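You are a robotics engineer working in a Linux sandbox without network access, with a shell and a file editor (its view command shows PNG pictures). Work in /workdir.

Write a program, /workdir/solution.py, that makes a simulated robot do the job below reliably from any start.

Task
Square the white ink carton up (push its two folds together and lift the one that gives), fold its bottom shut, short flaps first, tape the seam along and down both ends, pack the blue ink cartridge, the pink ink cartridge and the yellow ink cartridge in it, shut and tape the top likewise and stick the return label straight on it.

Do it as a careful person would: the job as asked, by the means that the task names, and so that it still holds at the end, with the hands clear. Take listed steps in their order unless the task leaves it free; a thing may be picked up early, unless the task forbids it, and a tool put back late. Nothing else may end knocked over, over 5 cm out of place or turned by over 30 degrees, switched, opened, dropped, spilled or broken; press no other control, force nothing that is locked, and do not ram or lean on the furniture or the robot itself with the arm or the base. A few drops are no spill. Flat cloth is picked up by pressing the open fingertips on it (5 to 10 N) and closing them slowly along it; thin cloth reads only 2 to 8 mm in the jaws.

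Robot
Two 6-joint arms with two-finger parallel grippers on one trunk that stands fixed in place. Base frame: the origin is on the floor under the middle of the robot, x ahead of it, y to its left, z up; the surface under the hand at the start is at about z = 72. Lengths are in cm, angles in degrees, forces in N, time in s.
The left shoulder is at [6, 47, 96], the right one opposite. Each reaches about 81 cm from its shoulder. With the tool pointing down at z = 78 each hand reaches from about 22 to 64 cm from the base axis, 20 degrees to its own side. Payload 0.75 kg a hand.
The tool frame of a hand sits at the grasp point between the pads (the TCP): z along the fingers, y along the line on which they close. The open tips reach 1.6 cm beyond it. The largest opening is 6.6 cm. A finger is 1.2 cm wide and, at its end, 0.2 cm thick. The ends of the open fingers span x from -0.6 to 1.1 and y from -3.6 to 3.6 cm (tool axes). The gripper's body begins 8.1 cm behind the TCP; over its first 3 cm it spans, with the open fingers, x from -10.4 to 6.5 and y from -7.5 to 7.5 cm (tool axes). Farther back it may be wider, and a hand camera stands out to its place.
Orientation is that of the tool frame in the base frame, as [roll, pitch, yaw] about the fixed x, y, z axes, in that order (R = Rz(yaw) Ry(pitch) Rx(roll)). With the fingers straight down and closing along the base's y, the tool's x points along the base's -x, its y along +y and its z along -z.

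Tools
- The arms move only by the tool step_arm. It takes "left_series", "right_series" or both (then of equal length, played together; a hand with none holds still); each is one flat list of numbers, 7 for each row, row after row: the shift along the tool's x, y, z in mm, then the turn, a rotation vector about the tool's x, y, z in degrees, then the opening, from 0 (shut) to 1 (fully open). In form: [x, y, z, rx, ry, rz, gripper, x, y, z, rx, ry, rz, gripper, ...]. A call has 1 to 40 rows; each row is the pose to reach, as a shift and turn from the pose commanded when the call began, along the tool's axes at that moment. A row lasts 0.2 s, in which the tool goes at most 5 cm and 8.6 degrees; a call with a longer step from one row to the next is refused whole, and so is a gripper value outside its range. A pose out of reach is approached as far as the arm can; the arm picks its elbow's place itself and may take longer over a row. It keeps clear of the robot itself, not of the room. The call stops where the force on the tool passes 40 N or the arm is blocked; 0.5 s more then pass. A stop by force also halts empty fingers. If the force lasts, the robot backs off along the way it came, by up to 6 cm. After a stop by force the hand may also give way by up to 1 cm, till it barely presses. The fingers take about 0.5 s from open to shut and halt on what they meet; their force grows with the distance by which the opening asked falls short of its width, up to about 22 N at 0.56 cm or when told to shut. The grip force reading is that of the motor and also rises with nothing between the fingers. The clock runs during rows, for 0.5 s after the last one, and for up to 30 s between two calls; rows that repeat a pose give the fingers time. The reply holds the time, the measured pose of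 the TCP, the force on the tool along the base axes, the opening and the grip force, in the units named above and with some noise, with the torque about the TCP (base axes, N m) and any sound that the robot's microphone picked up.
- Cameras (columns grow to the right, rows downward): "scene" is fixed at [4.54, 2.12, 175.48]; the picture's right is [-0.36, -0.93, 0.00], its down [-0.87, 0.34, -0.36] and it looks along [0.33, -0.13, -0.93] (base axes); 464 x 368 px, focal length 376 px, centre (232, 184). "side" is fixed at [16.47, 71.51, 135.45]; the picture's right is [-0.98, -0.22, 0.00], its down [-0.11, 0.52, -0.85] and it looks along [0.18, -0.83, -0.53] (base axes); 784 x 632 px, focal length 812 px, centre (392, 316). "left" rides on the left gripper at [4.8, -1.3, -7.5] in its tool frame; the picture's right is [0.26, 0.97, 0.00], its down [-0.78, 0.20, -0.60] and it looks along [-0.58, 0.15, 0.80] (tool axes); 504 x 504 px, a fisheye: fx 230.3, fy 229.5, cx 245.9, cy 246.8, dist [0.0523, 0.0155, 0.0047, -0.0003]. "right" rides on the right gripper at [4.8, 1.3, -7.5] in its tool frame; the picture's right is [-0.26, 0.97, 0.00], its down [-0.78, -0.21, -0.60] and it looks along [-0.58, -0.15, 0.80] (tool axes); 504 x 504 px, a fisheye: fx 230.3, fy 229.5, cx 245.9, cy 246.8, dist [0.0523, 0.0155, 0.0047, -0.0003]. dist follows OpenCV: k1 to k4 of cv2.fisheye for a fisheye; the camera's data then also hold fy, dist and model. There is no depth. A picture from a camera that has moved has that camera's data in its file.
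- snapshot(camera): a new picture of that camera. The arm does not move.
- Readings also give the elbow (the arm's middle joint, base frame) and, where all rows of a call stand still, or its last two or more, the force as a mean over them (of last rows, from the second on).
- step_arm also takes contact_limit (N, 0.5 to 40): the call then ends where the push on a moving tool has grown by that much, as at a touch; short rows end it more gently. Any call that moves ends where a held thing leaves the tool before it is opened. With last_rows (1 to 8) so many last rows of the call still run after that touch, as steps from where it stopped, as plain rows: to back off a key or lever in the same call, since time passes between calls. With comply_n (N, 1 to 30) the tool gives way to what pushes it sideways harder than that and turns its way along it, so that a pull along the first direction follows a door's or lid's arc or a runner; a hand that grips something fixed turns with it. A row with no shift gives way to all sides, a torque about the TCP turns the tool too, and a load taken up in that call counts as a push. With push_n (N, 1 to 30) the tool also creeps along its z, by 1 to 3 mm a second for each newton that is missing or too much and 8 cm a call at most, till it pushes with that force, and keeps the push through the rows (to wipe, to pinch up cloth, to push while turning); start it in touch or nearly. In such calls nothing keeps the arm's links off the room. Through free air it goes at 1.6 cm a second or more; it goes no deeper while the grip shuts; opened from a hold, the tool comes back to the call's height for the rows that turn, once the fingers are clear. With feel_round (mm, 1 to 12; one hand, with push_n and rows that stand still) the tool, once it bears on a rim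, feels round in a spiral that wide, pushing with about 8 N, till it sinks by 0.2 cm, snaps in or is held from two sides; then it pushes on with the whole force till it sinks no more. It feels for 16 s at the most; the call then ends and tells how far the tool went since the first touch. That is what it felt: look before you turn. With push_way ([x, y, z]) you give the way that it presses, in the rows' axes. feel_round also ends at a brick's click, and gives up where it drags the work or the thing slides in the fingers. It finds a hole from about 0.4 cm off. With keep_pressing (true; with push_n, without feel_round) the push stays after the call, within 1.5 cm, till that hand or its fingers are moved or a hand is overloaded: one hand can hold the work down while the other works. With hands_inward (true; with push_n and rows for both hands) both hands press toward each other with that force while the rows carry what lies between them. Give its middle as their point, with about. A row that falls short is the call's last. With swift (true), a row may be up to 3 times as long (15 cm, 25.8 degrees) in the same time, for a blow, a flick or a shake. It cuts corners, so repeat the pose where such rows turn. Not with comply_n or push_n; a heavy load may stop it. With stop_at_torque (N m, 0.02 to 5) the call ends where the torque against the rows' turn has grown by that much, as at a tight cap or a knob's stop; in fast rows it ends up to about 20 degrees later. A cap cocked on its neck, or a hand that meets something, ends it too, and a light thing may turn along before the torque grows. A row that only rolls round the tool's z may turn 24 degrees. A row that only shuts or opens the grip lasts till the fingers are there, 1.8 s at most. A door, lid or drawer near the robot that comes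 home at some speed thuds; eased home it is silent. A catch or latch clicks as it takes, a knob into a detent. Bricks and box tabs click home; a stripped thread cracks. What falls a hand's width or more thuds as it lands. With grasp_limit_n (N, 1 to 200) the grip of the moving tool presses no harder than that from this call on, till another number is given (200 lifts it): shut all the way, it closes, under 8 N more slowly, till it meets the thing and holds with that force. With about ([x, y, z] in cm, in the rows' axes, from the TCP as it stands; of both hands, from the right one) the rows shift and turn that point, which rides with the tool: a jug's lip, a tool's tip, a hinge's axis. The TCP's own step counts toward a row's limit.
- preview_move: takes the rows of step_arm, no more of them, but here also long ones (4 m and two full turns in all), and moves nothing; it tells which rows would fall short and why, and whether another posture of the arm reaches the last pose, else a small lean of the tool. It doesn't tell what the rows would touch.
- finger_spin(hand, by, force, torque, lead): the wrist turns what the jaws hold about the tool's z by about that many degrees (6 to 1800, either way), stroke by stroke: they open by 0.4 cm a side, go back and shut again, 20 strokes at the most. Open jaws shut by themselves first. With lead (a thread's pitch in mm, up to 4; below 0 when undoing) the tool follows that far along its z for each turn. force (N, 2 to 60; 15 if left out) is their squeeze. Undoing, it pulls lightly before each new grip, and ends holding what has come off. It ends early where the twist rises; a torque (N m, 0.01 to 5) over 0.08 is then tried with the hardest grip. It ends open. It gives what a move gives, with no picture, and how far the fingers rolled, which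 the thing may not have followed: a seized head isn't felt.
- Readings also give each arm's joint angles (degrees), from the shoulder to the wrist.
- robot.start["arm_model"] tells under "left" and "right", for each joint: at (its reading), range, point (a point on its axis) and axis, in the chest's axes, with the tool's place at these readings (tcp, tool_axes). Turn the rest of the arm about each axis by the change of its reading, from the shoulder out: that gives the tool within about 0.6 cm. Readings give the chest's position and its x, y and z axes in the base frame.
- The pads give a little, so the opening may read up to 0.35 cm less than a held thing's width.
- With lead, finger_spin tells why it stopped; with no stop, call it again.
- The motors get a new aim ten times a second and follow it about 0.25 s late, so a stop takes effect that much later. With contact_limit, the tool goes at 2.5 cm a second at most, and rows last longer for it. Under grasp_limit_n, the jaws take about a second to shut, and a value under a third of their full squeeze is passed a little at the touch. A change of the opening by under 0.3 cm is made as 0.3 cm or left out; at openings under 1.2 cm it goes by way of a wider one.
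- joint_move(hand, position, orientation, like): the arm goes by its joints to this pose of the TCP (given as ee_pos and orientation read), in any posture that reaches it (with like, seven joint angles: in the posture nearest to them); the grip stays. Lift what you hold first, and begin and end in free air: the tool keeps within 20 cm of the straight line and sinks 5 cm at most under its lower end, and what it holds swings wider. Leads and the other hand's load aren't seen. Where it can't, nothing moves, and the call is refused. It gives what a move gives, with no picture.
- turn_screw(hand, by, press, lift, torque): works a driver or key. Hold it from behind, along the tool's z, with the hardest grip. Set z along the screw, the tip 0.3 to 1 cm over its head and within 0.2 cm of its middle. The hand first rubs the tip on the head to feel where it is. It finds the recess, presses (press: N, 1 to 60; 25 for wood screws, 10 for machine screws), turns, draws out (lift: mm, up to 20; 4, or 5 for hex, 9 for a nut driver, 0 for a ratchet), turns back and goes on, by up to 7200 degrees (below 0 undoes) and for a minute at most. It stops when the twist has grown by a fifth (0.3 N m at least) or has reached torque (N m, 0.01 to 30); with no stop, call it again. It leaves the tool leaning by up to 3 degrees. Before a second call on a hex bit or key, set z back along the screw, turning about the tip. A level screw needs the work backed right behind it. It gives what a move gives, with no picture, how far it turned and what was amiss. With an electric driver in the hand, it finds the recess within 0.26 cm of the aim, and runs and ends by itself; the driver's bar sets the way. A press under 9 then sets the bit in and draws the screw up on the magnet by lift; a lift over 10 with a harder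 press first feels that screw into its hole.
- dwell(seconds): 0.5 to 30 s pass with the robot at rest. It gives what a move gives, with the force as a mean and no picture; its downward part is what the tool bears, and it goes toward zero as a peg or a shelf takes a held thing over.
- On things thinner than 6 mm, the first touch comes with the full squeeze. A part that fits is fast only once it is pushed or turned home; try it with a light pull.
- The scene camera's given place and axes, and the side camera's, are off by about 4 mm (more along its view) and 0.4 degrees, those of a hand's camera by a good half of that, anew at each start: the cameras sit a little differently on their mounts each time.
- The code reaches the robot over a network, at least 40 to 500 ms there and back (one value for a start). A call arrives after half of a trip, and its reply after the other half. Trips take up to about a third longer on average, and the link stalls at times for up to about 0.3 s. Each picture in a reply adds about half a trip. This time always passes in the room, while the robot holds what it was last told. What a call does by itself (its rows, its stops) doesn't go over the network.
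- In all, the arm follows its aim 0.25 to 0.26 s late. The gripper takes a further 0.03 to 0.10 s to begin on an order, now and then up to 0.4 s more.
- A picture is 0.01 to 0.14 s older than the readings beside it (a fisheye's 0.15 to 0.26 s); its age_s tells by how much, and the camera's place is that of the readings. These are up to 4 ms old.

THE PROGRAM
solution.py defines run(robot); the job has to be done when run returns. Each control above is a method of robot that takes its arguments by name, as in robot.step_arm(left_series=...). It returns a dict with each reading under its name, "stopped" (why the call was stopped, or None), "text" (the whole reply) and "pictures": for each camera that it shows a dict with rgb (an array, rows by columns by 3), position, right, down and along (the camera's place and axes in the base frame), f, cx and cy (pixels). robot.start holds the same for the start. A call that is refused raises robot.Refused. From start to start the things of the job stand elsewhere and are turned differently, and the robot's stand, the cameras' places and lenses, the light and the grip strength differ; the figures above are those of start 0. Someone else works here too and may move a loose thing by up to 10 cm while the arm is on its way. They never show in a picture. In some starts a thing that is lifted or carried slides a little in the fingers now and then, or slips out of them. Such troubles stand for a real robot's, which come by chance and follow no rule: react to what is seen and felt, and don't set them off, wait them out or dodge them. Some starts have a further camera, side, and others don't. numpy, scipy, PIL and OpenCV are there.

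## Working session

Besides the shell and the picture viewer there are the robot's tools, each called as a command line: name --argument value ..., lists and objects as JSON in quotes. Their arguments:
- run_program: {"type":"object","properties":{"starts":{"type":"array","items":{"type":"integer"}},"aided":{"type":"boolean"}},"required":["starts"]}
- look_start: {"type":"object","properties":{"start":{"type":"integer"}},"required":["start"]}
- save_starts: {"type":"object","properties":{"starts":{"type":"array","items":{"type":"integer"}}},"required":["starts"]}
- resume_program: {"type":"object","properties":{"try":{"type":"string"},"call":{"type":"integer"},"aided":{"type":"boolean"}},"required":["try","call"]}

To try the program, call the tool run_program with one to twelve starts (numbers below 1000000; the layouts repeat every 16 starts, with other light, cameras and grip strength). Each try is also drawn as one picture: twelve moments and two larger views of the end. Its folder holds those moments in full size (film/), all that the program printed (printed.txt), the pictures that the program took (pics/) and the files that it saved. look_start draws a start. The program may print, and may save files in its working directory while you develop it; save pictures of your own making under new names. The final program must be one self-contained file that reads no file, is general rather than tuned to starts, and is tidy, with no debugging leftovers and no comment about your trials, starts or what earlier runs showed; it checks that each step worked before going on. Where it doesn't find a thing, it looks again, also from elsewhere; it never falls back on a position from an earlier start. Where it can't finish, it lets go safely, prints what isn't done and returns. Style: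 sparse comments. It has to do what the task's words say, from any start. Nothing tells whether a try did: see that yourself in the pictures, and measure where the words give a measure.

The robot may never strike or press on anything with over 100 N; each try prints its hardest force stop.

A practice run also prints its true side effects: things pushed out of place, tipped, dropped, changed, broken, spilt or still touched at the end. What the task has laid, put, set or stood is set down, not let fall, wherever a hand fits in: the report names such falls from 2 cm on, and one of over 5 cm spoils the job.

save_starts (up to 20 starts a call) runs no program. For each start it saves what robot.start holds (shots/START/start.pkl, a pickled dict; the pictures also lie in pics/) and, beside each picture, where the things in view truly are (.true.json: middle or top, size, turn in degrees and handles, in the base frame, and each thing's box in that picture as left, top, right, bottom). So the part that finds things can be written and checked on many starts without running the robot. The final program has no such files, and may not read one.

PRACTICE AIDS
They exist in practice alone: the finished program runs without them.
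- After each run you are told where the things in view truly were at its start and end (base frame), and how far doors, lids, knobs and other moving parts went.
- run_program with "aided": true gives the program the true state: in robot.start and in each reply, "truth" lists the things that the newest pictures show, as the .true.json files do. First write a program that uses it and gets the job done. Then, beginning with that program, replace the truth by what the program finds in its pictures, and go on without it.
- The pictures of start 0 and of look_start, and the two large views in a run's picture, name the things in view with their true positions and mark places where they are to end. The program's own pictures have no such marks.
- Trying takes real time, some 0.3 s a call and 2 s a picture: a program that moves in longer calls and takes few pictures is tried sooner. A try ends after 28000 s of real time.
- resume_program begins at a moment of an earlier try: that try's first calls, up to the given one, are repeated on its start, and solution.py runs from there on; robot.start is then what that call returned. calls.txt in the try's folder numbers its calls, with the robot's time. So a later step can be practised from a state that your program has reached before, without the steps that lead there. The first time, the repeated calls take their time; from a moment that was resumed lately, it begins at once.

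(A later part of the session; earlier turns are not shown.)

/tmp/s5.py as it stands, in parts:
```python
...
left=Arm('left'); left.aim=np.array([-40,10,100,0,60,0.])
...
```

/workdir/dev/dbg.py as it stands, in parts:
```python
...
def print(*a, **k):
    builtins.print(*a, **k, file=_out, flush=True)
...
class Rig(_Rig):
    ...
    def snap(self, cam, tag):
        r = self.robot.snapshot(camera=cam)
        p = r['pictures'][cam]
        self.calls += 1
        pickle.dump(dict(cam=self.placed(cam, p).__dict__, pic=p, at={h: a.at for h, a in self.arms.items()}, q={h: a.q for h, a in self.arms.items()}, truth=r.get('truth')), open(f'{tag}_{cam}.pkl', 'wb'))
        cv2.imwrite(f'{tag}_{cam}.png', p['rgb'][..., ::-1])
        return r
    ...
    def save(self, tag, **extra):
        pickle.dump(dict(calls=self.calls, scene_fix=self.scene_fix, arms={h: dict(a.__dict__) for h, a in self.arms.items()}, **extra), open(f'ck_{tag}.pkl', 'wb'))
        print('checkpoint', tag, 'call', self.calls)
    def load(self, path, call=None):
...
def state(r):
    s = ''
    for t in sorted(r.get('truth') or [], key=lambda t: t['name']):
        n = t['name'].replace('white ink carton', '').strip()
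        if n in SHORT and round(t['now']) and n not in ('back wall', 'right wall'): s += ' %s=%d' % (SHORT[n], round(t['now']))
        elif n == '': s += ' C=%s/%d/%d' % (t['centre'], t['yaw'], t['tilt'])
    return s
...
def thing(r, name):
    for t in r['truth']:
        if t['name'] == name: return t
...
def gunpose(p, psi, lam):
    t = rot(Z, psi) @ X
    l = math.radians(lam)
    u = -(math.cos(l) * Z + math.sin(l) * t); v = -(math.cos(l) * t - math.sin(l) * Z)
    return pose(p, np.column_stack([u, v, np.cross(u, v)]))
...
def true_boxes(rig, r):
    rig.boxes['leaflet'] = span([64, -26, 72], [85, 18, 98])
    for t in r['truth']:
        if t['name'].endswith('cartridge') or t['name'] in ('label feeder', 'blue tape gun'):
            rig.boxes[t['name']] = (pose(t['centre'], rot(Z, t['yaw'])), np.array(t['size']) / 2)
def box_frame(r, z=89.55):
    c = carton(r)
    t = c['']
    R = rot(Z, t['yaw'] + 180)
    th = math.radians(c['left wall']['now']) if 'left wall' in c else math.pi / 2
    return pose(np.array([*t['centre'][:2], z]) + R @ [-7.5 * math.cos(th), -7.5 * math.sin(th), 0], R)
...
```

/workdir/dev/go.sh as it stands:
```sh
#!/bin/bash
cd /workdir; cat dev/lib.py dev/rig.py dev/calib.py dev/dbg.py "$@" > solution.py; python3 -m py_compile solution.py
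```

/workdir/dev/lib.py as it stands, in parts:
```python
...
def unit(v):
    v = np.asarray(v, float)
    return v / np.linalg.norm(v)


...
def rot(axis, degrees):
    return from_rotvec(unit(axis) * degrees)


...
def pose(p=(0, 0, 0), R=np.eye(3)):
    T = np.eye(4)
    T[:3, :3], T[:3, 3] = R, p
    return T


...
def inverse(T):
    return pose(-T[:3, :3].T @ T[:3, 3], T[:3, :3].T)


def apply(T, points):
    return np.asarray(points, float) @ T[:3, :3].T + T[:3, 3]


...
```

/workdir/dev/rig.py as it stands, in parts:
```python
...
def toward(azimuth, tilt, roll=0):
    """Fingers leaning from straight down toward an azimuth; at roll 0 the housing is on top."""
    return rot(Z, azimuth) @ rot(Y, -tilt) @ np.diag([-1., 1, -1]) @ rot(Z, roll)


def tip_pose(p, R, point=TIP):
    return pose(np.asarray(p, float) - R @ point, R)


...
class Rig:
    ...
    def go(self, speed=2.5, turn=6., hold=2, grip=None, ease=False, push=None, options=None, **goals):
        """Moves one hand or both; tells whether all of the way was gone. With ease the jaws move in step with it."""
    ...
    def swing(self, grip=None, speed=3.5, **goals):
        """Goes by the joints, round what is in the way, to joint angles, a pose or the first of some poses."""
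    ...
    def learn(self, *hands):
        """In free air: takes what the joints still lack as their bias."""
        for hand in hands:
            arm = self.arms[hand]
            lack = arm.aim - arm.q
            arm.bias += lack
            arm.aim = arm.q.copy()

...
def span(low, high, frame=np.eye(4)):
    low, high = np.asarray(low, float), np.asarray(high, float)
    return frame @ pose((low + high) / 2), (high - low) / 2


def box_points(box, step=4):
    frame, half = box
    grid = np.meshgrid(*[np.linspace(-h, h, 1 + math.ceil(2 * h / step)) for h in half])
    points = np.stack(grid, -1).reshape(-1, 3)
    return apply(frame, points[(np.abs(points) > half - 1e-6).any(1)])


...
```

```bash
cd /workdir; ls runs | tail -12; ls runs/046_start11 runs/046_start11/pics | head -60; ls v | head -80; cat dev/e16.py dev/e18.py; cat dev/crop.py dev/sheet.py dev/ov.py
```

```text
035_start11
036_start11
037_start11
038_start11
039_start11
040_start11
041_start11
042_start11
043_start11
044_start11
045_start11
046_start11
runs/046_start11:
calls.txt
carried_scene.pkl
carried_scene.png
ck_gun.pkl
clamp_scene.pkl
clamp_scene.png
film
film.png
g_right.pkl
g_right.png
g_scene.pkl
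g_scene.png
g_side.pkl
g_side.png
out.txt
pics
printed.txt
replies.txt
s0_scene.pkl
s0_scene.png
s1_scene.pkl
s1_scene.png
solution.py

runs/046_start11/pics:
253_side.json
253_side.png
254_scene.json
254_scene.png
257_scene.json
257_scene.png
259_scene.json
259_scene.png
261_scene.json
261_scene.png
267_scene.json
267_scene.png
268_side.json
268_side.png
269_right.json
269_right.png
a.png
b.png
l.png
m_left.png
m_right.png
scenes0.png
scenes1.png
sides0.png
sides1.png
def run(robot):
    rig = Rig(robot)
    rig.load('027_start0/ck_lo.pkl')
    GT = pose([-18.5, -3.3, 2.35], rot(Y, 10) @ np.diag([-1., 1, -1]))
    rig.right.point = GT[:3, 3]
    psi = 180
    t = rot(Z, psi) @ X
    P = lambda s, z, lam: gunpose(np.array([38.5, 3.5, 74.0 + z]) + t * s, psi, lam) @ inverse(GT)
    def R(t, c='scene'):
        G = rig.right.at @ GT
        print(t, 'roller', G[:3, 3], 'w', G[:3, 2], 'lag', (rig.right.goal @ GT - G)[:3, 3], rig.right.force, rig.right.opening, rig.reply['right_ft_torque'], rig.right.q)
        for k in c.split(): r = rig.snap(k, t)
        if c: gun_state(rig, r)
    RL = toward(0, 0, 0)
    rig.go(right=shifted(rig.right.goal, 6 * Z), left=tip_pose([49, 10, 82], RL))
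    q = solve_joints('right', P(0, 6, 8), np.array([44, 30, 92, -70, -47, -135.]))[0]
    q1 = solve_joints('right', P(0, 6, 8), rig.right.aim)[0]
    print(q, q1)
    rig.go(right=q, left=tip_pose([49, 10, 74], RL))
    R('t0', 'scene')
    rig.go(right=P(0, 1, 8), speed=1); rig.learn('right')
    rig.go(right=P(0, 0, 8), left=tip_pose([49, 10, 72.7], RL), speed=.5)
    rig.go(right=P(0, 0, 8), left=tip_pose([49, 10, 72.7], RL), push={'left': -12 * Z, 'right': -8 * Z}, hold=4)
    R('t1', '')
    rig.go(right=P(4, 0, 8), speed=.4)
    R('t2', 'scene')
    rig.go(right=P(9, 0, 8), speed=.4)
    R('t3', 'scene')
    rig.go(right=P(11, 3, 8), push={'right': 0 * Z})
    R('t7', 'scene right')
def run(robot):
    rig = Rig(robot)
    rig.load('033_start11/ck_a90.pkl', 83)
    def R(t, c='scene'):
        rep(rig, t, c)
    rig.go(left=shifted(rig.left.goal, [0, -1, 16]), right=shifted(rig.right.goal, [0, -3, 14]), speed=1.5)
    P = lambda p, tilt: pose(p, toward(0, tilt, 90))
    Rr = toward(0, 68, 90)
    end = np.array([37.1, -5.6, 80.8])
    T = pose(end + Rr[:, 2] * 1.2, Rr)
    last = P([48, -5.6, 100], 0)
    q = best_joints('right', [shifted(T, -Rr[:, 2] * 6), T, last], rig.right.aim); print(q)
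    rig.go(right=q, left=PARKED['left'], grip={'right': .8})
    rig.learn('right')
    rig.go(right=T, speed=1)
    rig.go(right=P([39.0, -5.6, 86], 68), speed=.6, grip={'right': .3})
    R('rise', 'side')
    rig.go(right=P([39.0, -5.6, 90], 68), speed=.6, grip={'right': 0})
    R('shut', 'side')
    print(rig.right.opening)
    for k, (p, tilt) in enumerate((([39.5, -5.6, 97], 68), ([43, -5.6, 101], 35), ([48, -5.6, 100], 0))):
        rig.go(right=P(p, tilt), speed=1.5, turn=4)
        R('lift%d' % k, 'side')
    rig.save('hang')
    print(carton(rig.snap('scene', 'e')))
import sys,os,cv2,numpy as np
# crop.py out cols x0 y0 x1 y1 scale files
out,cols=sys.argv[1],int(sys.argv[2]); x0,y0,x1,y1=map(int,sys.argv[3:7]); s=float(sys.argv[7]); ims=[]
for f in sys.argv[8:]:
    im=cv2.resize(cv2.imread(f)[y0:y1,x0:x1],None,fx=s,fy=s,interpolation=cv2.INTER_CUBIC)
    cv2.putText(im,os.path.basename(f)[:-4],(3,14),0,0.5,(0,255,255),1); ims.append(im)
ims+=[ims[0]*0]*(-len(ims)%cols)
cv2.imwrite(out,np.vstack([np.hstack(ims[i:i+cols]) for i in range(0,len(ims),cols)]))
import sys,glob,os,cv2,numpy as np
# usage: sheet.py out cols scale files...
out,cols,h=sys.argv[1],int(sys.argv[2]),int(sys.argv[3])
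fs=sys.argv[4:]
ims=[]
for f in fs:
    im=cv2.imread(f); s=h/im.shape[0]
    im=cv2.resize(im,None,fx=s,fy=s,interpolation=cv2.INTER_CUBIC if s>1 else cv2.INTER_AREA)
    cv2.putText(im,os.path.basename(f)[:-4],(3,14),0,0.5,(0,255,255),1)
    ims.append(im)
w=max(i.shape[1] for i in ims); hh=max(i.shape[0] for i in ims)
rows=(len(ims)+cols-1)//cols
W=np.zeros((rows*hh,cols*w,3),np.uint8)
for k,i in enumerate(ims): W[k//cols*hh:k//cols*hh+i.shape[0],k%cols*w:k%cols*w+i.shape[1]]=i
cv2.imwrite(out,W)
import sys,pickle
exec(open('/workdir/dev/lib.py').read()+open('/workdir/dev/rig.py').read())
def loadcam(f):
    d=pickle.load(open(f,'rb')); c=Camera.__new__(Camera); c.__dict__.update(d['cam']); return c,d
def drawbox(im,c,box,s,col,o=(0,0)):
    fr,h=box
    P=np.array([[x,y,z] for x in(-1,1) for y in(-1,1) for z in(-1,1)])*h
    U=(c.project(apply(fr,P))+.5-o)*s-.5
    for i in range(8):
        for b in (1,2,4):
            if not i&b: cv2.line(im,tuple(U[i].round().astype(int)),tuple(U[i|b].round().astype(int)),col,1,cv2.LINE_AA)
if __name__=='__main__':
    out=[]
    x0,y0,x1,y1,s=map(int,sys.argv[1:6])
    for f in sys.argv[6:]:
        c,d=loadcam(f)
        im=cv2.resize((255*(c.rgb[y0:y1,x0:x1,::-1]/255)**.6).astype(np.uint8),None,fx=s,fy=s,interpolation=cv2.INTER_CUBIC)
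        for h in HANDS:
            for fr,half in HAND_PARTS: drawbox(im,c,(d['at'][h]@fr,half),s,(0,255,0),(x0,y0))
        out.append(im)
    cv2.imwrite('/workdir/v/a.png',np.vstack(out))
```

View /workdir/start0/pics/000_side.png

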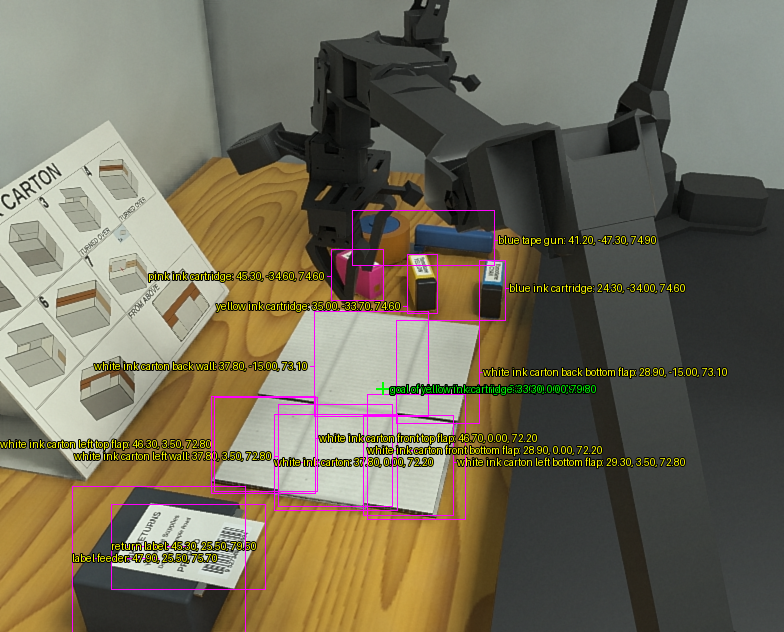

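```bash
cd /workdir; python3 dev/sheet.py v/a.png 2 600 runs/046_start11/g_right.png runs/046_start11/g_side.png runs/026_start0/up_side.png runs/026_start0/up_right.png; cat runs/046_start11/out.txt; ls runs/026_start0 runs/028* runs/027*
```

```text
(np.float64(0.8984919137978291), array([-35.11,  47.11,  55.96, -35.35,  81.53, 100.71]))
(np.float64(1.6432976108158637), array([ 58.39,   5.72, 126.07, -17.65,  14.07,  23.21]))
clamp l 12.4,-0.2,-2.9 lag -1.6,0.2,0.4 F 2,9,-0 | r -11.4,0.1,-2.9 lag 0.6,-0.1,0.4 F -5,-8,-1 |  C=[31.2, 2.4, 84.6]/-127/90 bb=52 fb=51 ft=1 lb=88 lt=-1 LW=89 rb=92
carried l -1.4,8.5,-2.7 lag 0.1,-0.2,0.2 F -5,3,0 | r -1.1,-15.1,-2.5 lag 0.2,1.9,-0.0 F 11,-4,0 |  C=[39.4, -4.2, 84.6]/-36/90 bb=52 fb=51 ft=1 lb=89 lt=-1 LW=87 rb=92
[[-0.8  -0.6   0.   43.78]
 [ 0.6  -0.8   0.    1.78]
 [ 0.    0.    1.   89.9 ]
 [ 0.    0.    0.    1.  ]]
(array([[  -2.61,   34.53,  106.65,    0.  ,   38.82, -171.61],
       [  -2.61,   34.53,  106.65, -180.  ,  -38.82,    8.39]]), np.float64(19.817266634537106))
2.18 [  -2.96   12.42   94.79   -0.4    74.06 -171.63] [0.31 0.39 0.84]
   gun [51.6, -48.1, 93.0] -11.0 38 in tool [ 4.91 -2.14  2.03 -2.51 -0.33 -3.58]
checkpoint gun call 223
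runs/026_start0:
at_right.pkl
at_right.png
at_scene.pkl
at_scene.png
calls.txt
ck_gun.pkl
dwell_scene.pkl
dwell_scene.png
film
film.png
grip_scene.pkl
grip_scene.png
out.txt
pics
printed.txt
replies.txt
solution.py
up10_scene.pkl
up10_scene.png
up14_scene.pkl
up14_scene.png
up18_scene.pkl
up18_scene.png
up22_scene.pkl
up22_scene.png
up2_scene.pkl
up2_scene.png
up4_scene.pkl
up4_scene.png
up7_scene.pkl
up7_scene.png
up_right.pkl
up_right.png
up_scene.pkl
up_scene.png
up_side.pkl
up_side.png

runs/027_start0:
calls.txt
ck_lo.pkl
film
film.png
hi_right.pkl
hi_right.png
hi_scene.pkl
hi_scene.png
hi_side.pkl
hi_side.png
lo_left.pkl
lo_left.png
lo_right.pkl
lo_right.png
lo_scene.pkl
lo_scene.png
out.txt
pics
printed.txt
replies.txt
solution.py

runs/028_start0:
calls.txt
ck_s9.pkl
ck_u5.pkl
film
film.png
out.txt
pics
printed.txt
replies.txt
s2_side.pkl
s2_side.png
s5_side.pkl
s5_side.png
s9_side.pkl
s9_side.png
solution.py
t0_side.pkl
t0_side.png
t1_side.pkl
t1_side.png
u3_right.pkl
u3_right.png
u3_side.pkl
u3_side.png
u4_side.pkl
u4_side.png
u5_right.pkl
u5_right.png
u5_side.pkl
u5_side.png
```

View /workdir/v/a.png

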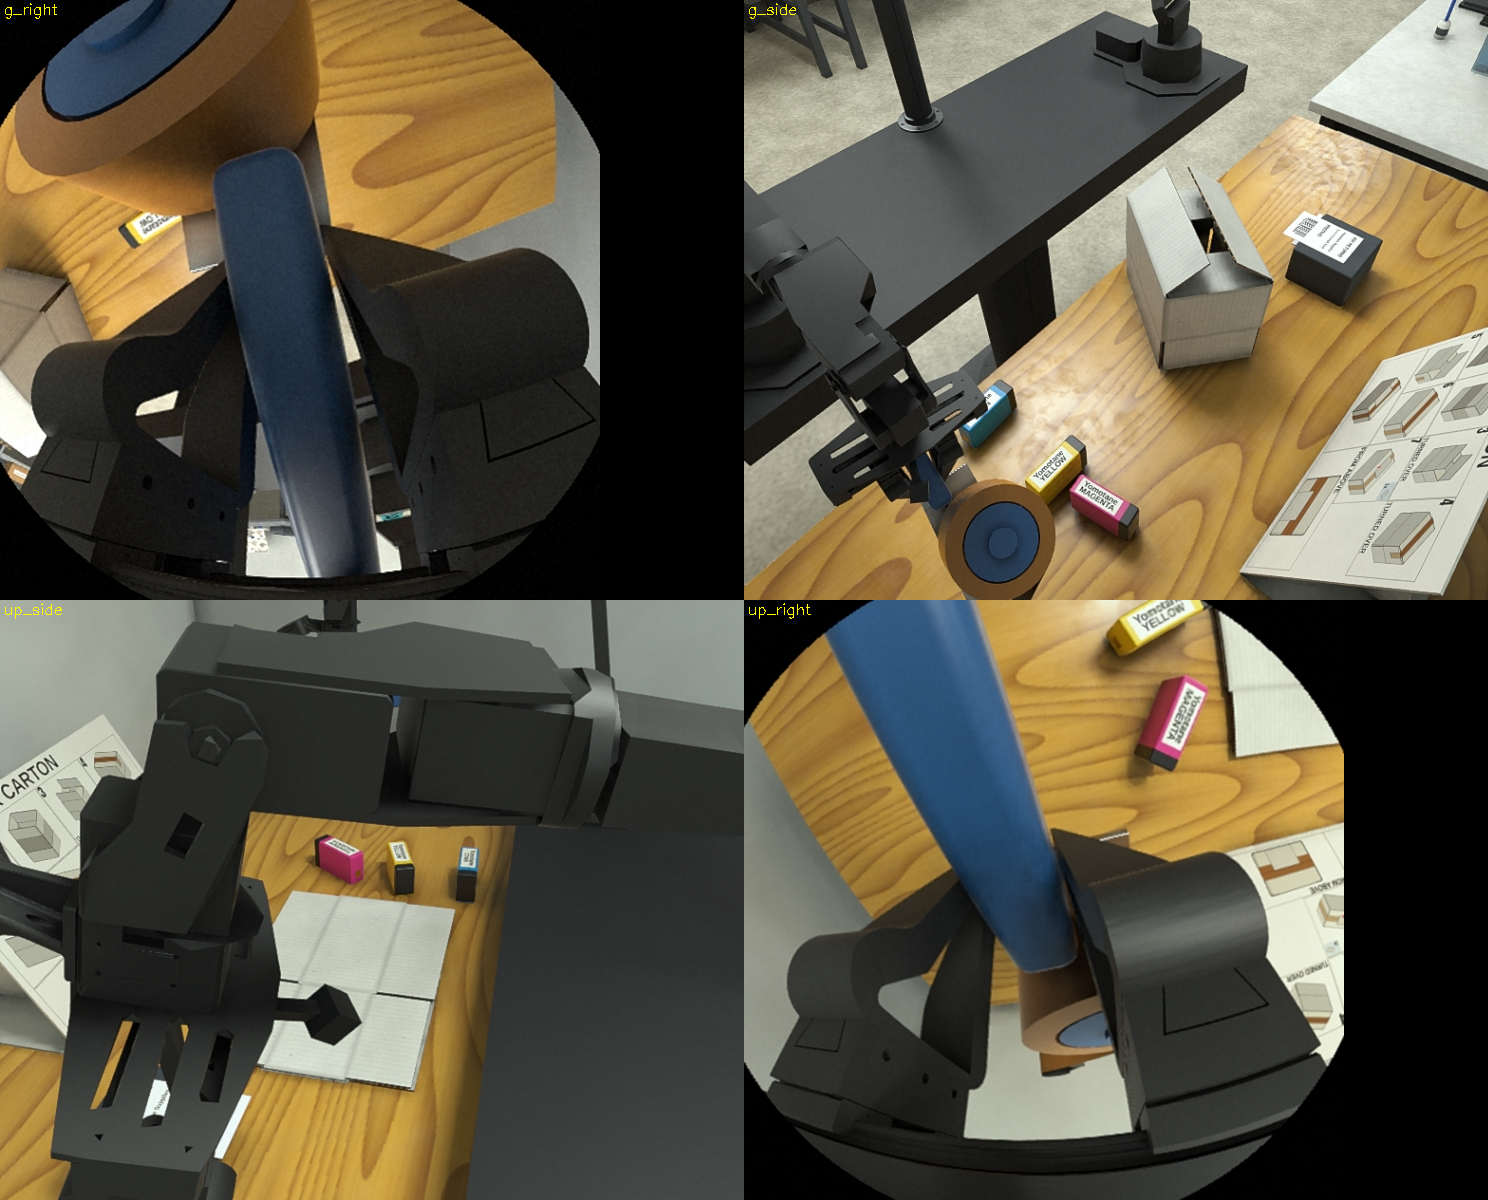

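```bash
cd /workdir; python3 dev/sheet.py v/a.png 3 500 runs/027_start0/lo_left.png runs/027_start0/hi_scene.png runs/027_start0/lo_scene.png runs/028_start0/u3_side.png runs/026_start0/at_scene.png runs/046_start11/s1_scene.png; cat runs/028_start0/out.txt; sed -n '/^def run/,$p' runs/028_start0/solution.py;  cat runs/029*/out.txt runs/030*/out.txt
```

```text
t0 roller [ 41.65 -21.07  74.41] lag [ 0.05  0.07 -0.01] [ 0.7 -0.5 -6.3] 2.19 [0.2, -0.12, -0.04]
   gun [42.3, -22.1, 89.5] -71.0 89 in tool [-4.42  1.76  0.05  4.8   0.04 -1.58]
t1 roller [ 42.13 -20.79  74.3 ] lag [-0.43 -0.21 -0.6 ] [ 0.4 -1.1  0.7] 2.19 [0.26, -0.29, 0.02]
   gun [42.4, -22.0, 89.4] -67.0 90 in tool [-4.44  1.79 -0.04  4.81  0.01 -1.66]
s2 roller [ 41.33 -19.14  74.33] lag [-0.38 -0.   -0.63] [ 0.4 -1.8 -0.4] 2.19 [0.17, -0.27, -0.02]
   gun [41.6, -20.2, 89.5] -68.0 89 in tool [-4.38  1.81 -0.06  4.81  0.03 -1.59]
s5 roller [ 40.28 -16.37  74.34] lag [-0.45  0.01 -0.64] [-1.1 -1.4  0.4] 2.19 [0.18, -0.16, 0.0]
   gun [40.7, -17.5, 89.5] -68.0 89 in tool [-4.39  1.84 -0.01  4.76  0.09 -1.6 ]
s9 roller [ 38.88 -12.58  74.35] lag [-0.55 -0.08 -0.65] [ 0.7 -0.2 -0.4] 2.19 [0.17, -0.23, 0.0]
   gun [39.1, -13.7, 89.5] -67.0 90 in tool [-4.4   1.8  -0.08  4.79 -0.01 -1.59]
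checkpoint s9 call 72
u3 roller [ 37.4  -10.93  77.02] lag [0.18 0.12 0.38] [-1.  -0.2 -5.5] 2.19 [0.17, -0.03, -0.09]
   gun [38.1, -11.9, 92.1] -71.0 88 in tool [-4.44  1.79  0.06  4.81 -0.02 -1.65]
u4 roller [36.98 -9.01 77.35] lag [-0.15  0.07  0.05] [ 0.6  1.  -5.3] 2.19 [0.03, -0.14, 0.0]
   gun [40.7, -17.8, 89.1] 114.0 90 in tool [-4.44  1.79  0.02  4.74 -0.02 -1.64]
u5 roller [37.16 -9.27 77.29] lag [-0.33  0.33  0.11] [ 2.   1.  -4.6] 2.19 [-0.12, 0.05, 0.02]
   gun [41.8, -20.5, 86.3] 113.0 91 in tool [-4.43  1.72 -0.02  4.75 -0.02 -1.66]
checkpoint u5 call 80
def run(robot):
    rig = Rig(robot)
    rig.load('027_start0/ck_lo.pkl')
    GT = pose([-18.5, -3.3, 2.35], rot(Y, 10) @ np.diag([-1., 1, -1]))
    psi = 112
    t = rot(Z, psi) @ X
    P = lambda s, z, lam: gunpose(np.array([41.7, -21, 74.4 + z]) + t * s, psi, lam) @ inverse(GT)
    def R(t, c='scene'):
        print(t, 'roller', (rig.right.at @ GT)[:3, 3], 'lag', (rig.right.goal @ GT - rig.right.at @ GT)[:3, 3], rig.right.force, rig.right.opening, rig.reply['right_ft_torque'])
        for k in c.split(): r = rig.snap(k, t)
        if c: gun_state(rig, r)
    RL = toward(-100, 0, 0)
    rig.go(right=P(0, 0, 15), left=tip_pose([47, 9, 71.7], RL), speed=.5)
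    R('t0', 'side')
    rig.go(right=P(0, -.7, 15), speed=.5)
    R('t1', 'side')
    for s in (2, 5, 9):
        rig.go(right=P(s, -.7, 15), speed=.6)
        R('s%d' % s, 'side')
    rig.save('s9')
    rig.go(right=P(11, 3, 15), speed=.6)
    R('u3', 'side right')
    rig.go(right=P(13, 3, -20), speed=.6)
    R('u4', 'side')
    rig.go(right=P(13, 3, -35), speed=.6)
    R('u5', 'side right')
    rig.save('u5')
[ 0.5 -1.2 -6.3]
t1 roller [ 40.61 -20.99  74.31] w [-0.93 -0.38  0.  ] lag [ 0.09 -0.01 -0.01] [ 0.5 -0.2  9.6] 2.19 [0.0, -0.26, -0.05]
t2 roller [ 38.37 -16.67  73.46] w [-0.93 -0.37  0.03] lag [0.08 1.23 0.84] [ 0.6 -1.   4.7] 2.43 [-0.5, -0.36, -0.07]
   gun [39.2, -17.5, 89.4] -72.0 87 in tool [-3.84  2.54 -0.21  4.88 -0.9  -1.71]
t3 roller [ 37.59 -15.81  72.61] w [-0.93 -0.36  0.04] lag [0.87 0.38 1.69] [-0.8  0.  -1.2] 2.43 [-0.2, -0.14, -0.07]
t4 roller [ 35.66 -10.67  72.53] w [-0.93 -0.36  0.04] lag [0.54 0.79 1.77] [-0.2  0.4  1.8] 2.43 [-0.52, -0.27, -0.1]
   gun [34.9, -6.9, 88.0] -71.0 87 in tool [-3.85  2.49 -0.12  4.87 -0.92 -1.69]
t5 roller [ 35.74 -11.59  72.36] w [-0.92 -0.39  0.04] lag [0.46 1.72 1.94] [-0.4 -0.6  2.4] 2.4 [0.24, 0.03, 0.07]
t6 roller [34.33 -7.35 72.11] w [-0.93 -0.37  0.04] lag [-0.    2.11  2.19] [ 0.1 -4.8  3.1] 2.4 [0.7, 0.07, -0.01]
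   gun [38.1, -15.8, 84.4] 120.0 85 in tool [-3.97  0.98 -0.32  5.44  0.82 -1.54]
t7 roller [33.93 -4.57 77.05] w [-0.93 -0.37  0.01] lag [0.03 0.26 0.25] [ 0.2 -1.3 -4.6] 2.19 [0.15, -0.01, -0.12]
   gun [34.8, -5.2, 92.4] -54.0 94 in tool [-4.07  1.62  0.31  4.96 -0.11 -1.96]
```

View /workdir/v/a.png

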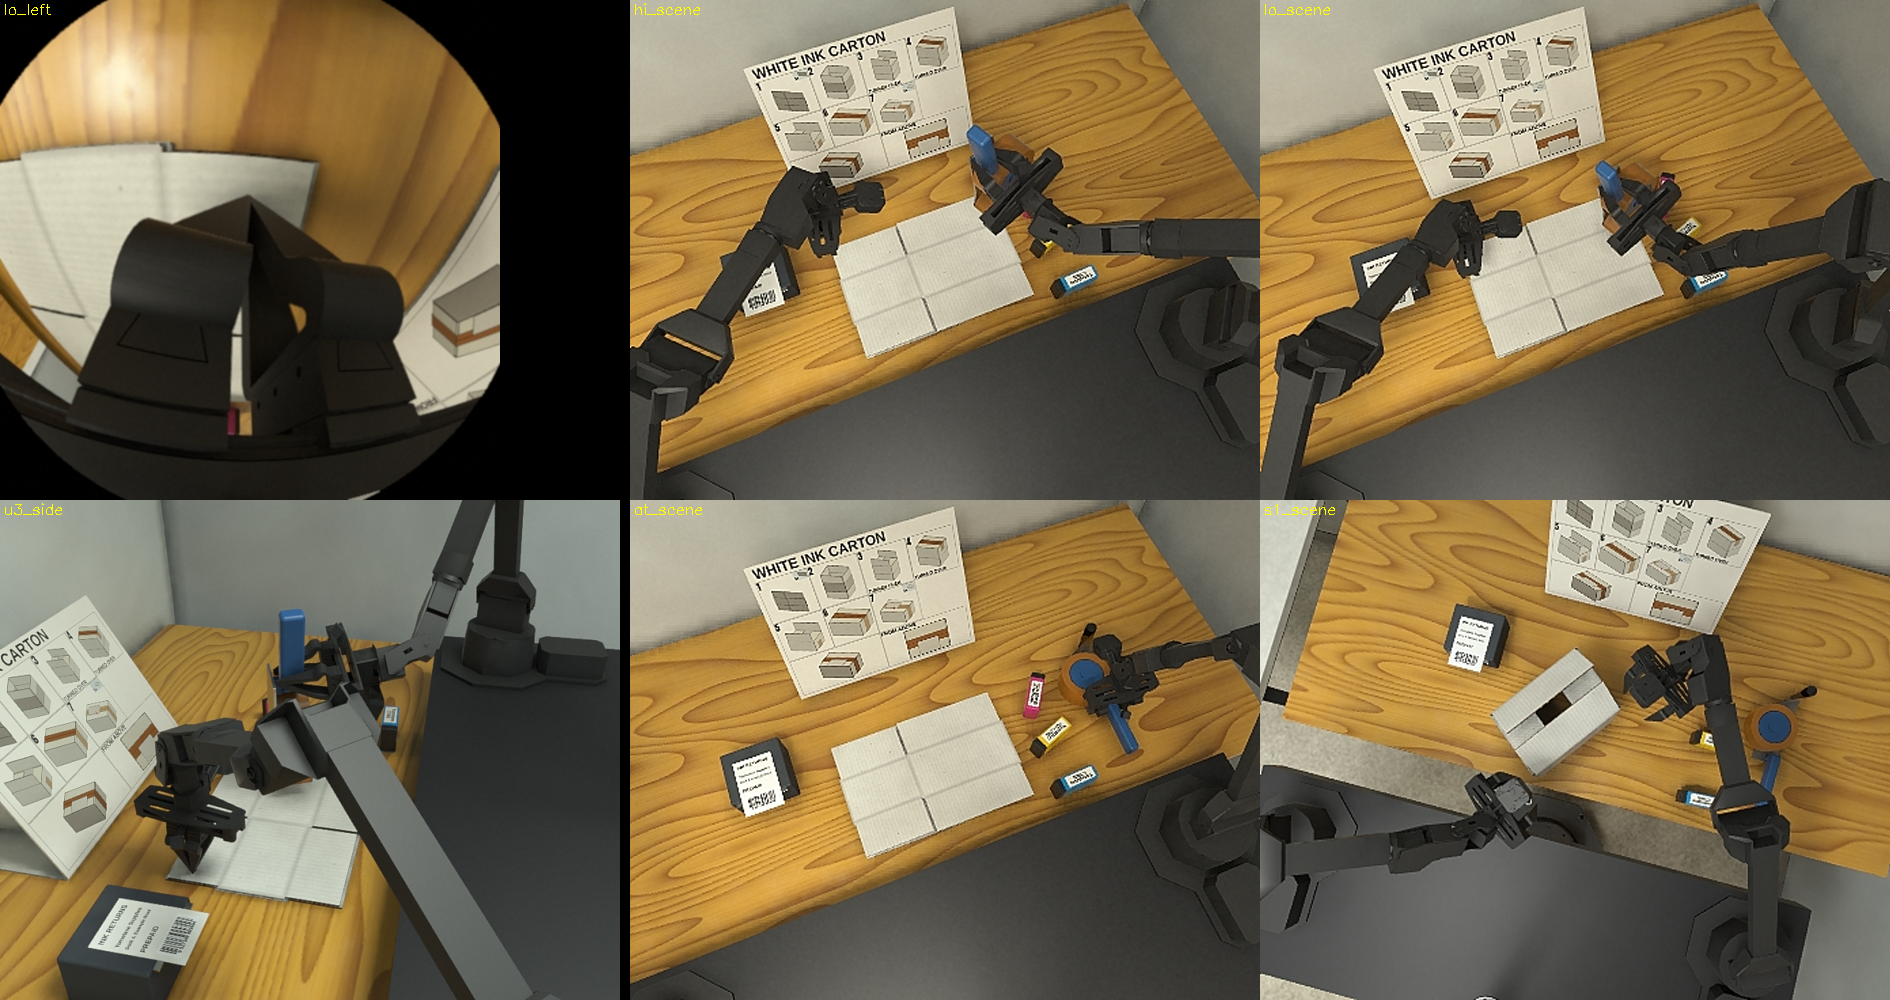

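```bash
cd /workdir; for d in runs/00* runs/01[0-2]* runs/024* runs/025* runs/029* runs/030*; do echo $d: $(cd $d; ls *.png 2>/dev/null | tr '\n' ' '); done; cat dev/e14.py
```

```text
runs/002_start0: film.png
runs/003_start0: film.png p0_left.png p0_right.png p10_left.png p10_right.png p11_left.png p11_right.png p12_left.png p12_right.png p13_left.png p13_right.png p1_left.png p1_right.png p2_left.png p2_right.png p3_left.png p3_right.png p4_left.png p4_right.png p5_left.png p5_right.png p6_left.png p6_right.png p7_left.png p7_right.png p8_left.png p8_right.png p9_left.png p9_right.png
runs/003_start2: film.png p0_left.png p0_right.png p10_left.png p10_right.png p11_left.png p11_right.png p12_left.png p12_right.png p13_left.png p13_right.png p1_left.png p1_right.png p2_left.png p2_right.png p3_left.png p3_right.png p4_left.png p4_right.png p5_left.png p5_right.png p6_left.png p6_right.png p7_left.png p7_right.png p8_left.png p8_right.png p9_left.png p9_right.png
runs/004_start0: c1_right.png c2_right.png f1_left.png f2_left.png film.png g1_right.png g2_right.png g3_right.png g4_right.png g5_right.png g6_right.png g7_right.png
runs/005_start0: a0_side.png a110_side.png a25_side.png a90_side.png b0_side.png film.png w0_scene.png w1_scene.png w2_scene.png
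runs/006_start0: film.png
runs/007_start0: a0_side.png a110_side.png a25_side.png a90_side.png b0_side.png film.png w0_scene.png w1_scene.png w2_scene.png
runs/008_start0: film.png h0_left.png h0_right.png h0_side.png h1_left.png h1_right.png h1_side.png h2_left.png h2_right.png h2_side.png h3_left.png h3_right.png h3_side.png h4_left.png h5_left.png self1_left.png
runs/009_start0: a0_scene.png film.png z722_left.png z722_right.png z726_left.png z726_right.png z730_left.png z730_right.png z734_left.png z734_right.png
runs/010_start14: a1_left.png a1_right.png a3_left.png a3_right.png a3_side.png film.png
runs/011_start0: a0_left.png a0_right.png a1_left.png a1_right.png a3_left.png a3_right.png a3_side.png film.png
runs/012_start3: a0_left.png a0_right.png a3_left.png a3_right.png a3_side.png film.png free5_side.png in_left.png pin_left.png under_right.png
runs/024_start0: film.png p028_right.png v0_right.png v1_right.png v2_right.png w0_right.png w1_right.png w2_right.png w3_right.png w4_right.png
runs/025_start0: at_right.png at_scene.png dwell_scene.png film.png grip_scene.png up12_right.png up12_scene.png up12_side.png up2_scene.png
runs/029_start0: a_scene.png a_side.png b_scene.png b_side.png film.png
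runs/030_start0: film.png t2_scene.png t4_scene.png t6_scene.png t7_scene.png
def look_pose(arm, cam_in_hand, eye, at, up):
    along = unit(np.asarray(at, float) - eye)
    down = unit(-np.asarray(up, float) + along * np.dot(up, along))
    return pose(eye, np.column_stack([np.cross(down, along), down, along])) @ inverse(cam_in_hand)
def run(robot):
    rig = Rig(robot)
    rig.load('018_start0/ck_cal.pkl')
    c = rig.picture('right')
    M = inverse(rig.right.at) @ c.T
    print(M)
    views = [([53, -51, 92], [53, -51, 75], X), ([45, -48, 98], [45, -48, 75], X), ([33, -48, 94], [33, -48, 75], X)]
    for k, (e, a, u) in enumerate(views):
        T = look_pose(rig.right, M, np.array(e, float), a, u)
        print(k, apply(T, hull(1)).min(0))
        rig.swing(right=T)
        rig.snap('right', 'v%d' % k)
    for k, (p, R) in enumerate([([55, -58, 81], toward(60, 0)), ([61, -52, 81], toward(160, 0)), ([55, -45, 84], toward(-90, 0)), ([61, -52, 75], toward(0, 0)), ([52, -59, 75], toward(-90, 0))]):
        T = tip_pose(p, R)
        rig.swing(right=shifted(T, Z * 8))
        rig.go(right=T)
        rig.snap('right', 'w%d' % k)
        rig.go(right=shifted(T, Z * 8))
```

```bash
cd /workdir; python3 - <<'E'
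import cv2,numpy as np
fs=['024_start0/v0_right','024_start0/v1_right','024_start0/w3_right','004_start0/g3_right','004_start0/g5_right','004_start0/g6_right']
ims=[(255*(cv2.resize(cv2.imread(f'runs/{f}.png'),None,fx=1.25,fy=1.25,interpolation=cv2.INTER_CUBIC)/255)**.7).astype(np.uint8) for f in fs]
cv2.imwrite('v/a.png',np.vstack([np.hstack(ims[:3]),np.hstack(ims[3:])]))
E
```

```text
(no output)
```

View /workdir/v/a.png

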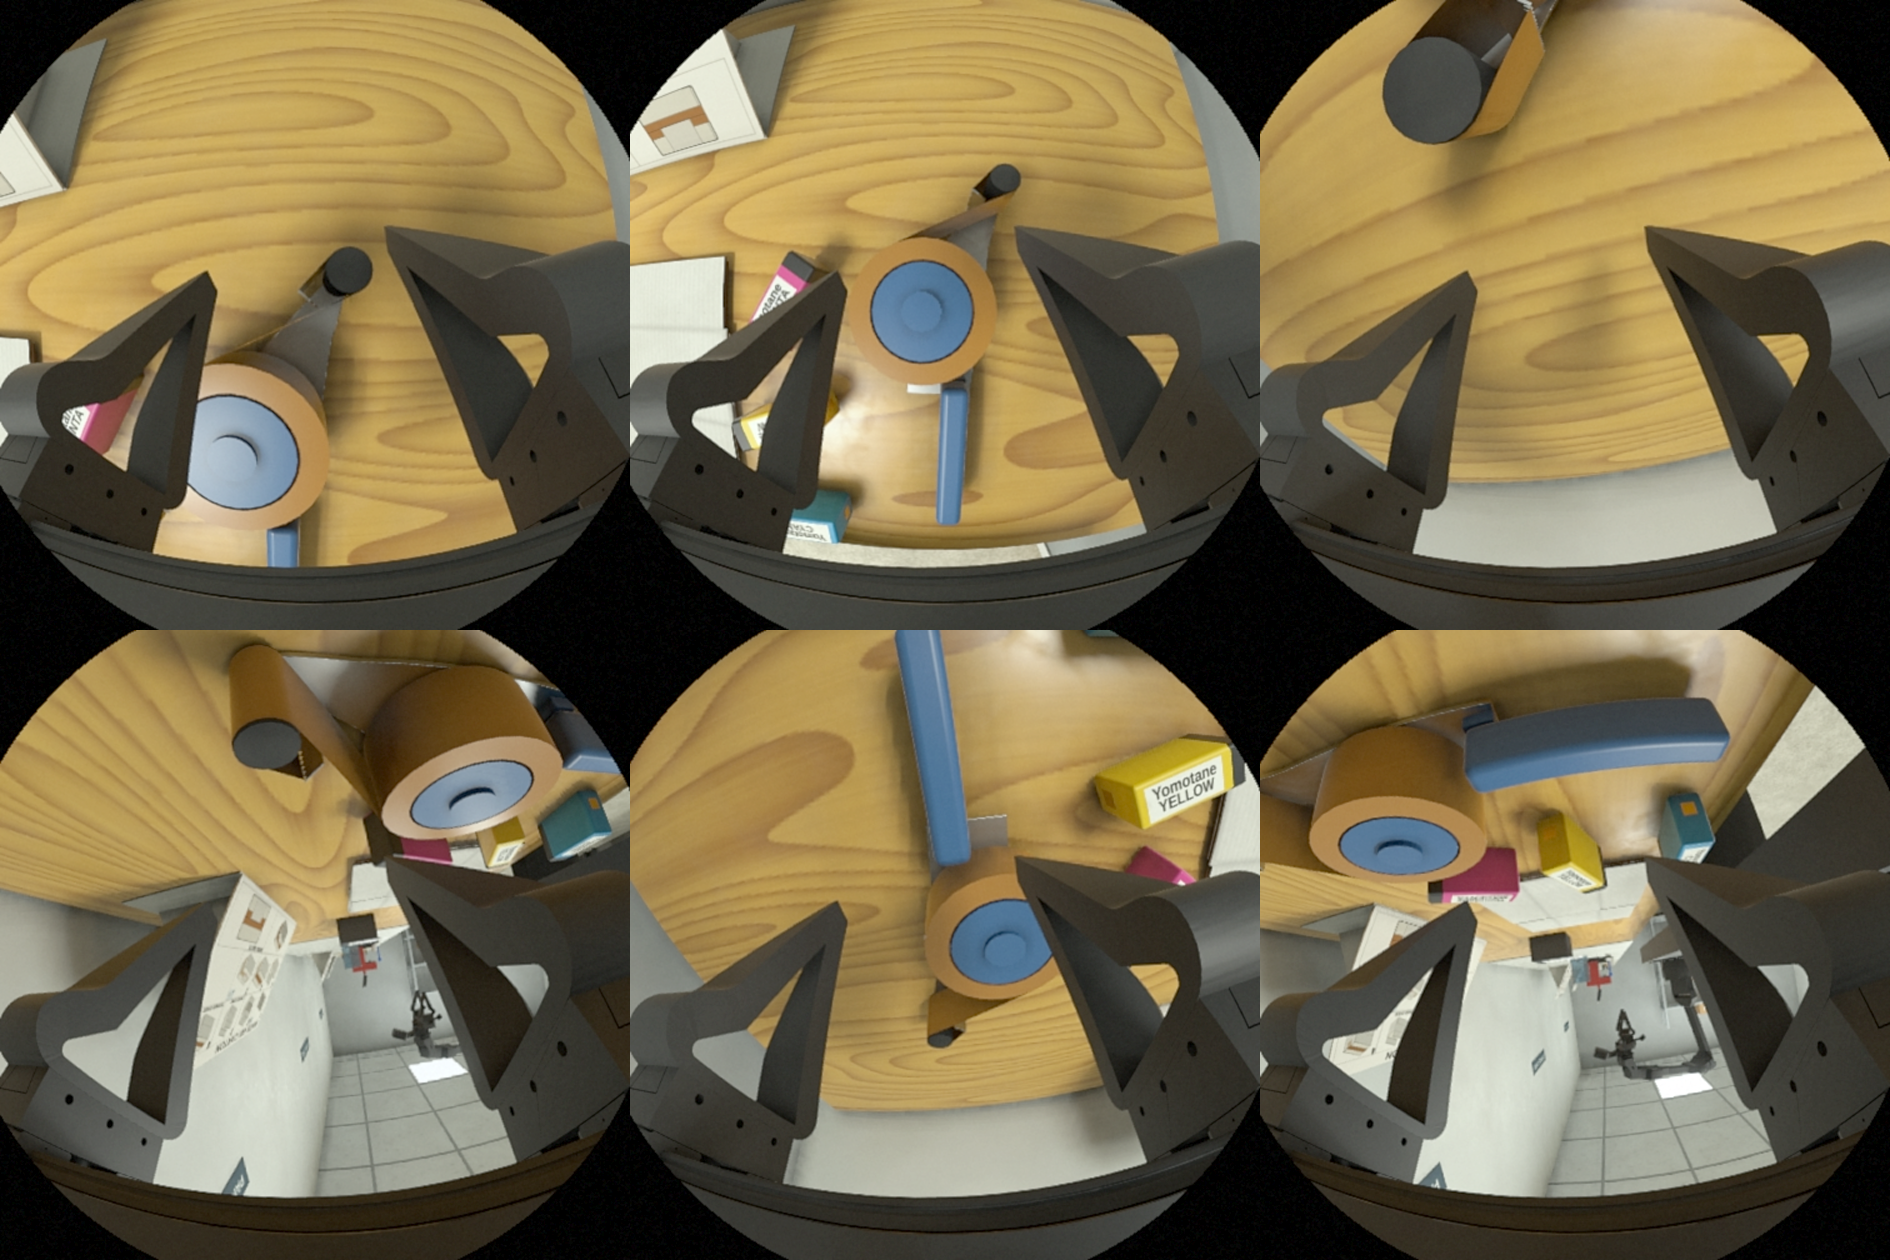

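```bash
cd /workdir; cat >> dev/dbg.py <<'E'
def gun_in_tool(rig, r):
    t = thing(r, 'blue tape gun')
    c, h = apply(inverse(rig.right.at), [t['centre'], t['handles'][0]])
    side = np.sign(c[1] - h[1])
    d = c - h
    u = unit([d[0], 0, d[2]])
    v = side * Y
    R = np.column_stack([u, v, np.cross(u, v)])
    a = math.degrees(math.atan2(d @ v, d @ u) - math.atan2(1.75, 9.35))
    R = R @ rot(Z, a)
    return pose(c - R @ [-13.75, 5.1, 0], R)
E
cat > dev/e28.py <<'E'
def run(robot):
    rig = Rig(robot)
    rig.load('046_start11/ck_gun.pkl')
    r = rig.snap('scene', 's0')
    true_boxes(rig, r); del rig.boxes['blue tape gun']
    C = box_frame(r, 90.1)
    GT = gun_in_tool(rig, r); print(GT)
    psi = math.degrees(math.atan2(C[1, 0], C[0, 0]))
    rig.boxes['carton'] = span([-11.5, -8, -18], [11.5, 8, 5], C)
    rig.right.point = GT[:3, 3]
    rig.right.load, rig.right.load_at = 5, apply(GT, [-12, 5, 0])
    rig.right.cargo = apply(GT, box_points(span([-16, -1.2, -2.9], [1.2, 11.5, 2.9]), 3))
    P = lambda x, z, lam: gunpose(apply(C, [x, 0, z]), psi, lam) @ inverse(GT)
    L = lambda x, z: C @ tip_pose([x, 0, z], toward(180, 35))
    def R(t, c='scene'):
        G = inverse(C) @ rig.right.at @ GT
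        print(t, 'roller', G[:3, 3], 'lag', (rig.right.goal @ GT - rig.right.at @ GT)[:3, 3] @ C[:3, :3], 'F', rig.right.force @ C[:3, :3], rig.right.opening, 'L', apply(inverse(C), rig.left.tip))
        for k in c.split(): r = rig.snap(k, t)
        if c:
            G = inverse(C) @ rig.right.at @ gun_in_tool(rig, r)
            print('     true roller', G[:3, 3], 'u', G[:3, 0], state(r), [x['name'] for x in r['truth'] if 'tape' in x['name']])
    rig.swing(left=[L(6, 9), L(6, 0)], grip={'left': 1})
    rig.learn('left')
    rig.go(left=L(6, 0), speed=1)
    rig.go(left=L(6, 0), push={'left': -14 * Z})
    R('held', 'side')
    rig.swing(right=[P(-16, 3, -10), P(-12.4, -4.5, -10), P(0, 1.2, 0), P(12, 1.2, 55)], speed=2.5)
    R('pre', 'scene side')
    GT = gun_in_tool(rig, rig.snap('scene', 'g')); print(GT)
    rig.go(right=P(-14, -4.5, -10), speed=1); rig.learn('right')
    rig.go(right=P(-12.35, -4.5, -10), speed=.4)
    R('touch', 'scene')
    rig.go(right=P(-12.35, -4.5, -10), push={'right': 4 * C[:3, 0]}, hold=4)
    R('press', 'scene side right')
    rig.go(right=P(-12.35, 0, -10), speed=.5)
    R('up', 'side')
    rig.go(right=[P(-12, .85, -5), P(-11.15, 1.2, 0), P(-9, 1.2, 5)], push={'right': -6 * Z}, speed=.5)
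    R('over', 'side')
    rig.go(right=P(-3, 1.2, 5), speed=.6)
    R('along', 'scene side right')
    rig.save('along', C=C, GT=GT)
E
dev/go.sh dev/e28.py
```

```text
(no output)
```

resume_program --try "046_start11" --call 223 --aided true

```text
start 11: the program ran to its end; ended at 476 s after 24 calls; force stops 0; side effects: ink carton back bottom is still touched; ink carton front bottom is still touched; ink gun is still touched; picture: runs/047_start11/film.png
truly, at the start (base frame, cm): blue ink cartridge middle [34.3, -34.0, 74.6], turned 3.0 degrees; white ink carton inside top [43.3, 0.0, 79.8], turned -90.0 degrees; pink ink cartridge middle [56.4, -33.7, 74.6], turned -82.0 degrees; yellow ink cartridge middle [47.7, -34.0, 74.6], turned 2.0 degrees; return label middle [55.3, 25.5, 79.5], turned -90.0 degrees; white ink carton left bottom flap middle [39.3, 3.5, 72.8], turned to 0.0 degrees (shut 90.0, open 0.0); white ink carton front bottom flap middle [38.9, 0.0, 72.2], turned to 0.0 degrees (shut 90.0, open 0.0); white ink carton left wall middle [47.8, 3.5, 72.8], turned to 2.0 degrees (shut 90.0, open 0.0); white ink carton right bottom flap middle [39.3, -18.5, 72.4], turned to -0.0 degrees (shut 90.0, open 0.0); white ink carton back bottom flap middle [38.9, -15.0, 73.1], turned to 0.0 degrees (shut 90.0, open 0.0); white ink carton left top flap middle [56.3, 3.5, 72.8], turned to 0.0 degrees (shut 90.0, open 0.0); white ink carton right wall middle [47.8, -18.5, 72.4], turned to 2.0 degrees (shut 90.0, open 0.0); white ink carton back wall middle [47.8, -15.0, 73.1], turned to 178.0 degrees (shut 90.0, open 0.0); white ink carton front top flap middle [56.7, 0.0, 72.2], turned to 0.0 degrees (shut 90.0, open 0.0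); blue tape gun middle [51.2, -47.3, 74.9], turned -2.0 degrees; label feeder middle [57.9, 25.5, 75.7], turned -90.0 degrees
truly, at the end (base frame, cm): white ink carton middle [38.8, -3.8, 84.6], turned -37.0 degrees; blue ink cartridge middle [34.3, -34.0, 74.6], turned 3.0 degrees; white ink carton inside top [43.5, 2.3, 89.1], turned -37.0 degrees; pink ink cartridge middle [56.4, -33.7, 74.6], turned -82.0 degrees; yellow ink cartridge middle [48.2, -34.0, 74.6], turned -1.0 degrees; return label middle [55.3, 25.5, 79.5], turned -90.0 degrees; white ink carton left bottom flap middle [37.8, 6.5, 89.3], turned to 90.3 degrees (shut 90.0, open 0.0); white ink carton front bottom flap middle [41.1, -0.7, 89.7], turned to 90.3 degrees (shut 90.0, open 0.0); blue tape gun middle [49.3, -2.9, 106.0], turned -61.0 degrees; white ink carton left wall middle [34.9, 8.9, 84.6], turned to 87.4 degrees (shut 90.0, open 0.0); white ink carton back bottom flap middle [46.3, 5.0, 89.7], turned to 90.4 degrees (shut 90.0, open 0.0); white ink carton back wall middle [48.7, 8.0, 84.6], turned to 92.6 degrees (shut 90.0, open 0.0); white ink carton right bottom flap middle [49.7, -2.2, 89.2], turned to 92.3 degrees (shut 90.0, open 0.0); white ink carton front top flap middle [38.9, -3.8, 75.8], turned to 0.5 degrees (shut 90.0, open 0.0); white ink carton back top flap middle [48.6, 8.0, 75.8], turned to 1.4 degrees (shut 90.0, open 0.0); white ink carton right wall middle [52.7, -4.6, 84.6], turned to 87.4 degrees (shut 90.0, open 0.0)
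truly, parts that move: white ink carton left bottom flap turns from 90 (shut) to 0 (open) degrees: 0 at the start, 0 to 90.3 on the way, 90.3 at the end; white ink carton front bottom flap turns from 90 (shut) to 0 (open) degrees: 0 at the start, 0 to 90.3 on the way, 90.3 at the end; white ink carton left wall turns from 90 (shut) to 0 (open) degrees: 2 at the start, 2 to 88.6 on the way, 87.4 at the end; white ink carton right bottom flap turns from 90 (shut) to 0 (open) degrees: -0 at the start, -0 to 92.5 on the way, 92.3 at the end; white ink carton back bottom flap turns from 90 (shut) to 0 (open) degrees: 0 at the start, 0 to 90.4 on the way, 90.4 at the end; white ink carton left top flap turns from 90 (shut) to 0 (open) degrees: 0 at the start, -0.6 to 0 on the way, -0.6 at the end; white ink carton right wall turns from 90 (shut) to 0 (open) degrees: 2 at the start, 2 to 88.6 on the way, 87.4 at the end; white ink carton back wall turns from 90 (shut) to 0 (open) degrees: 178 at the start, 91.4 to 178 on the way, 92.6 at the end
```

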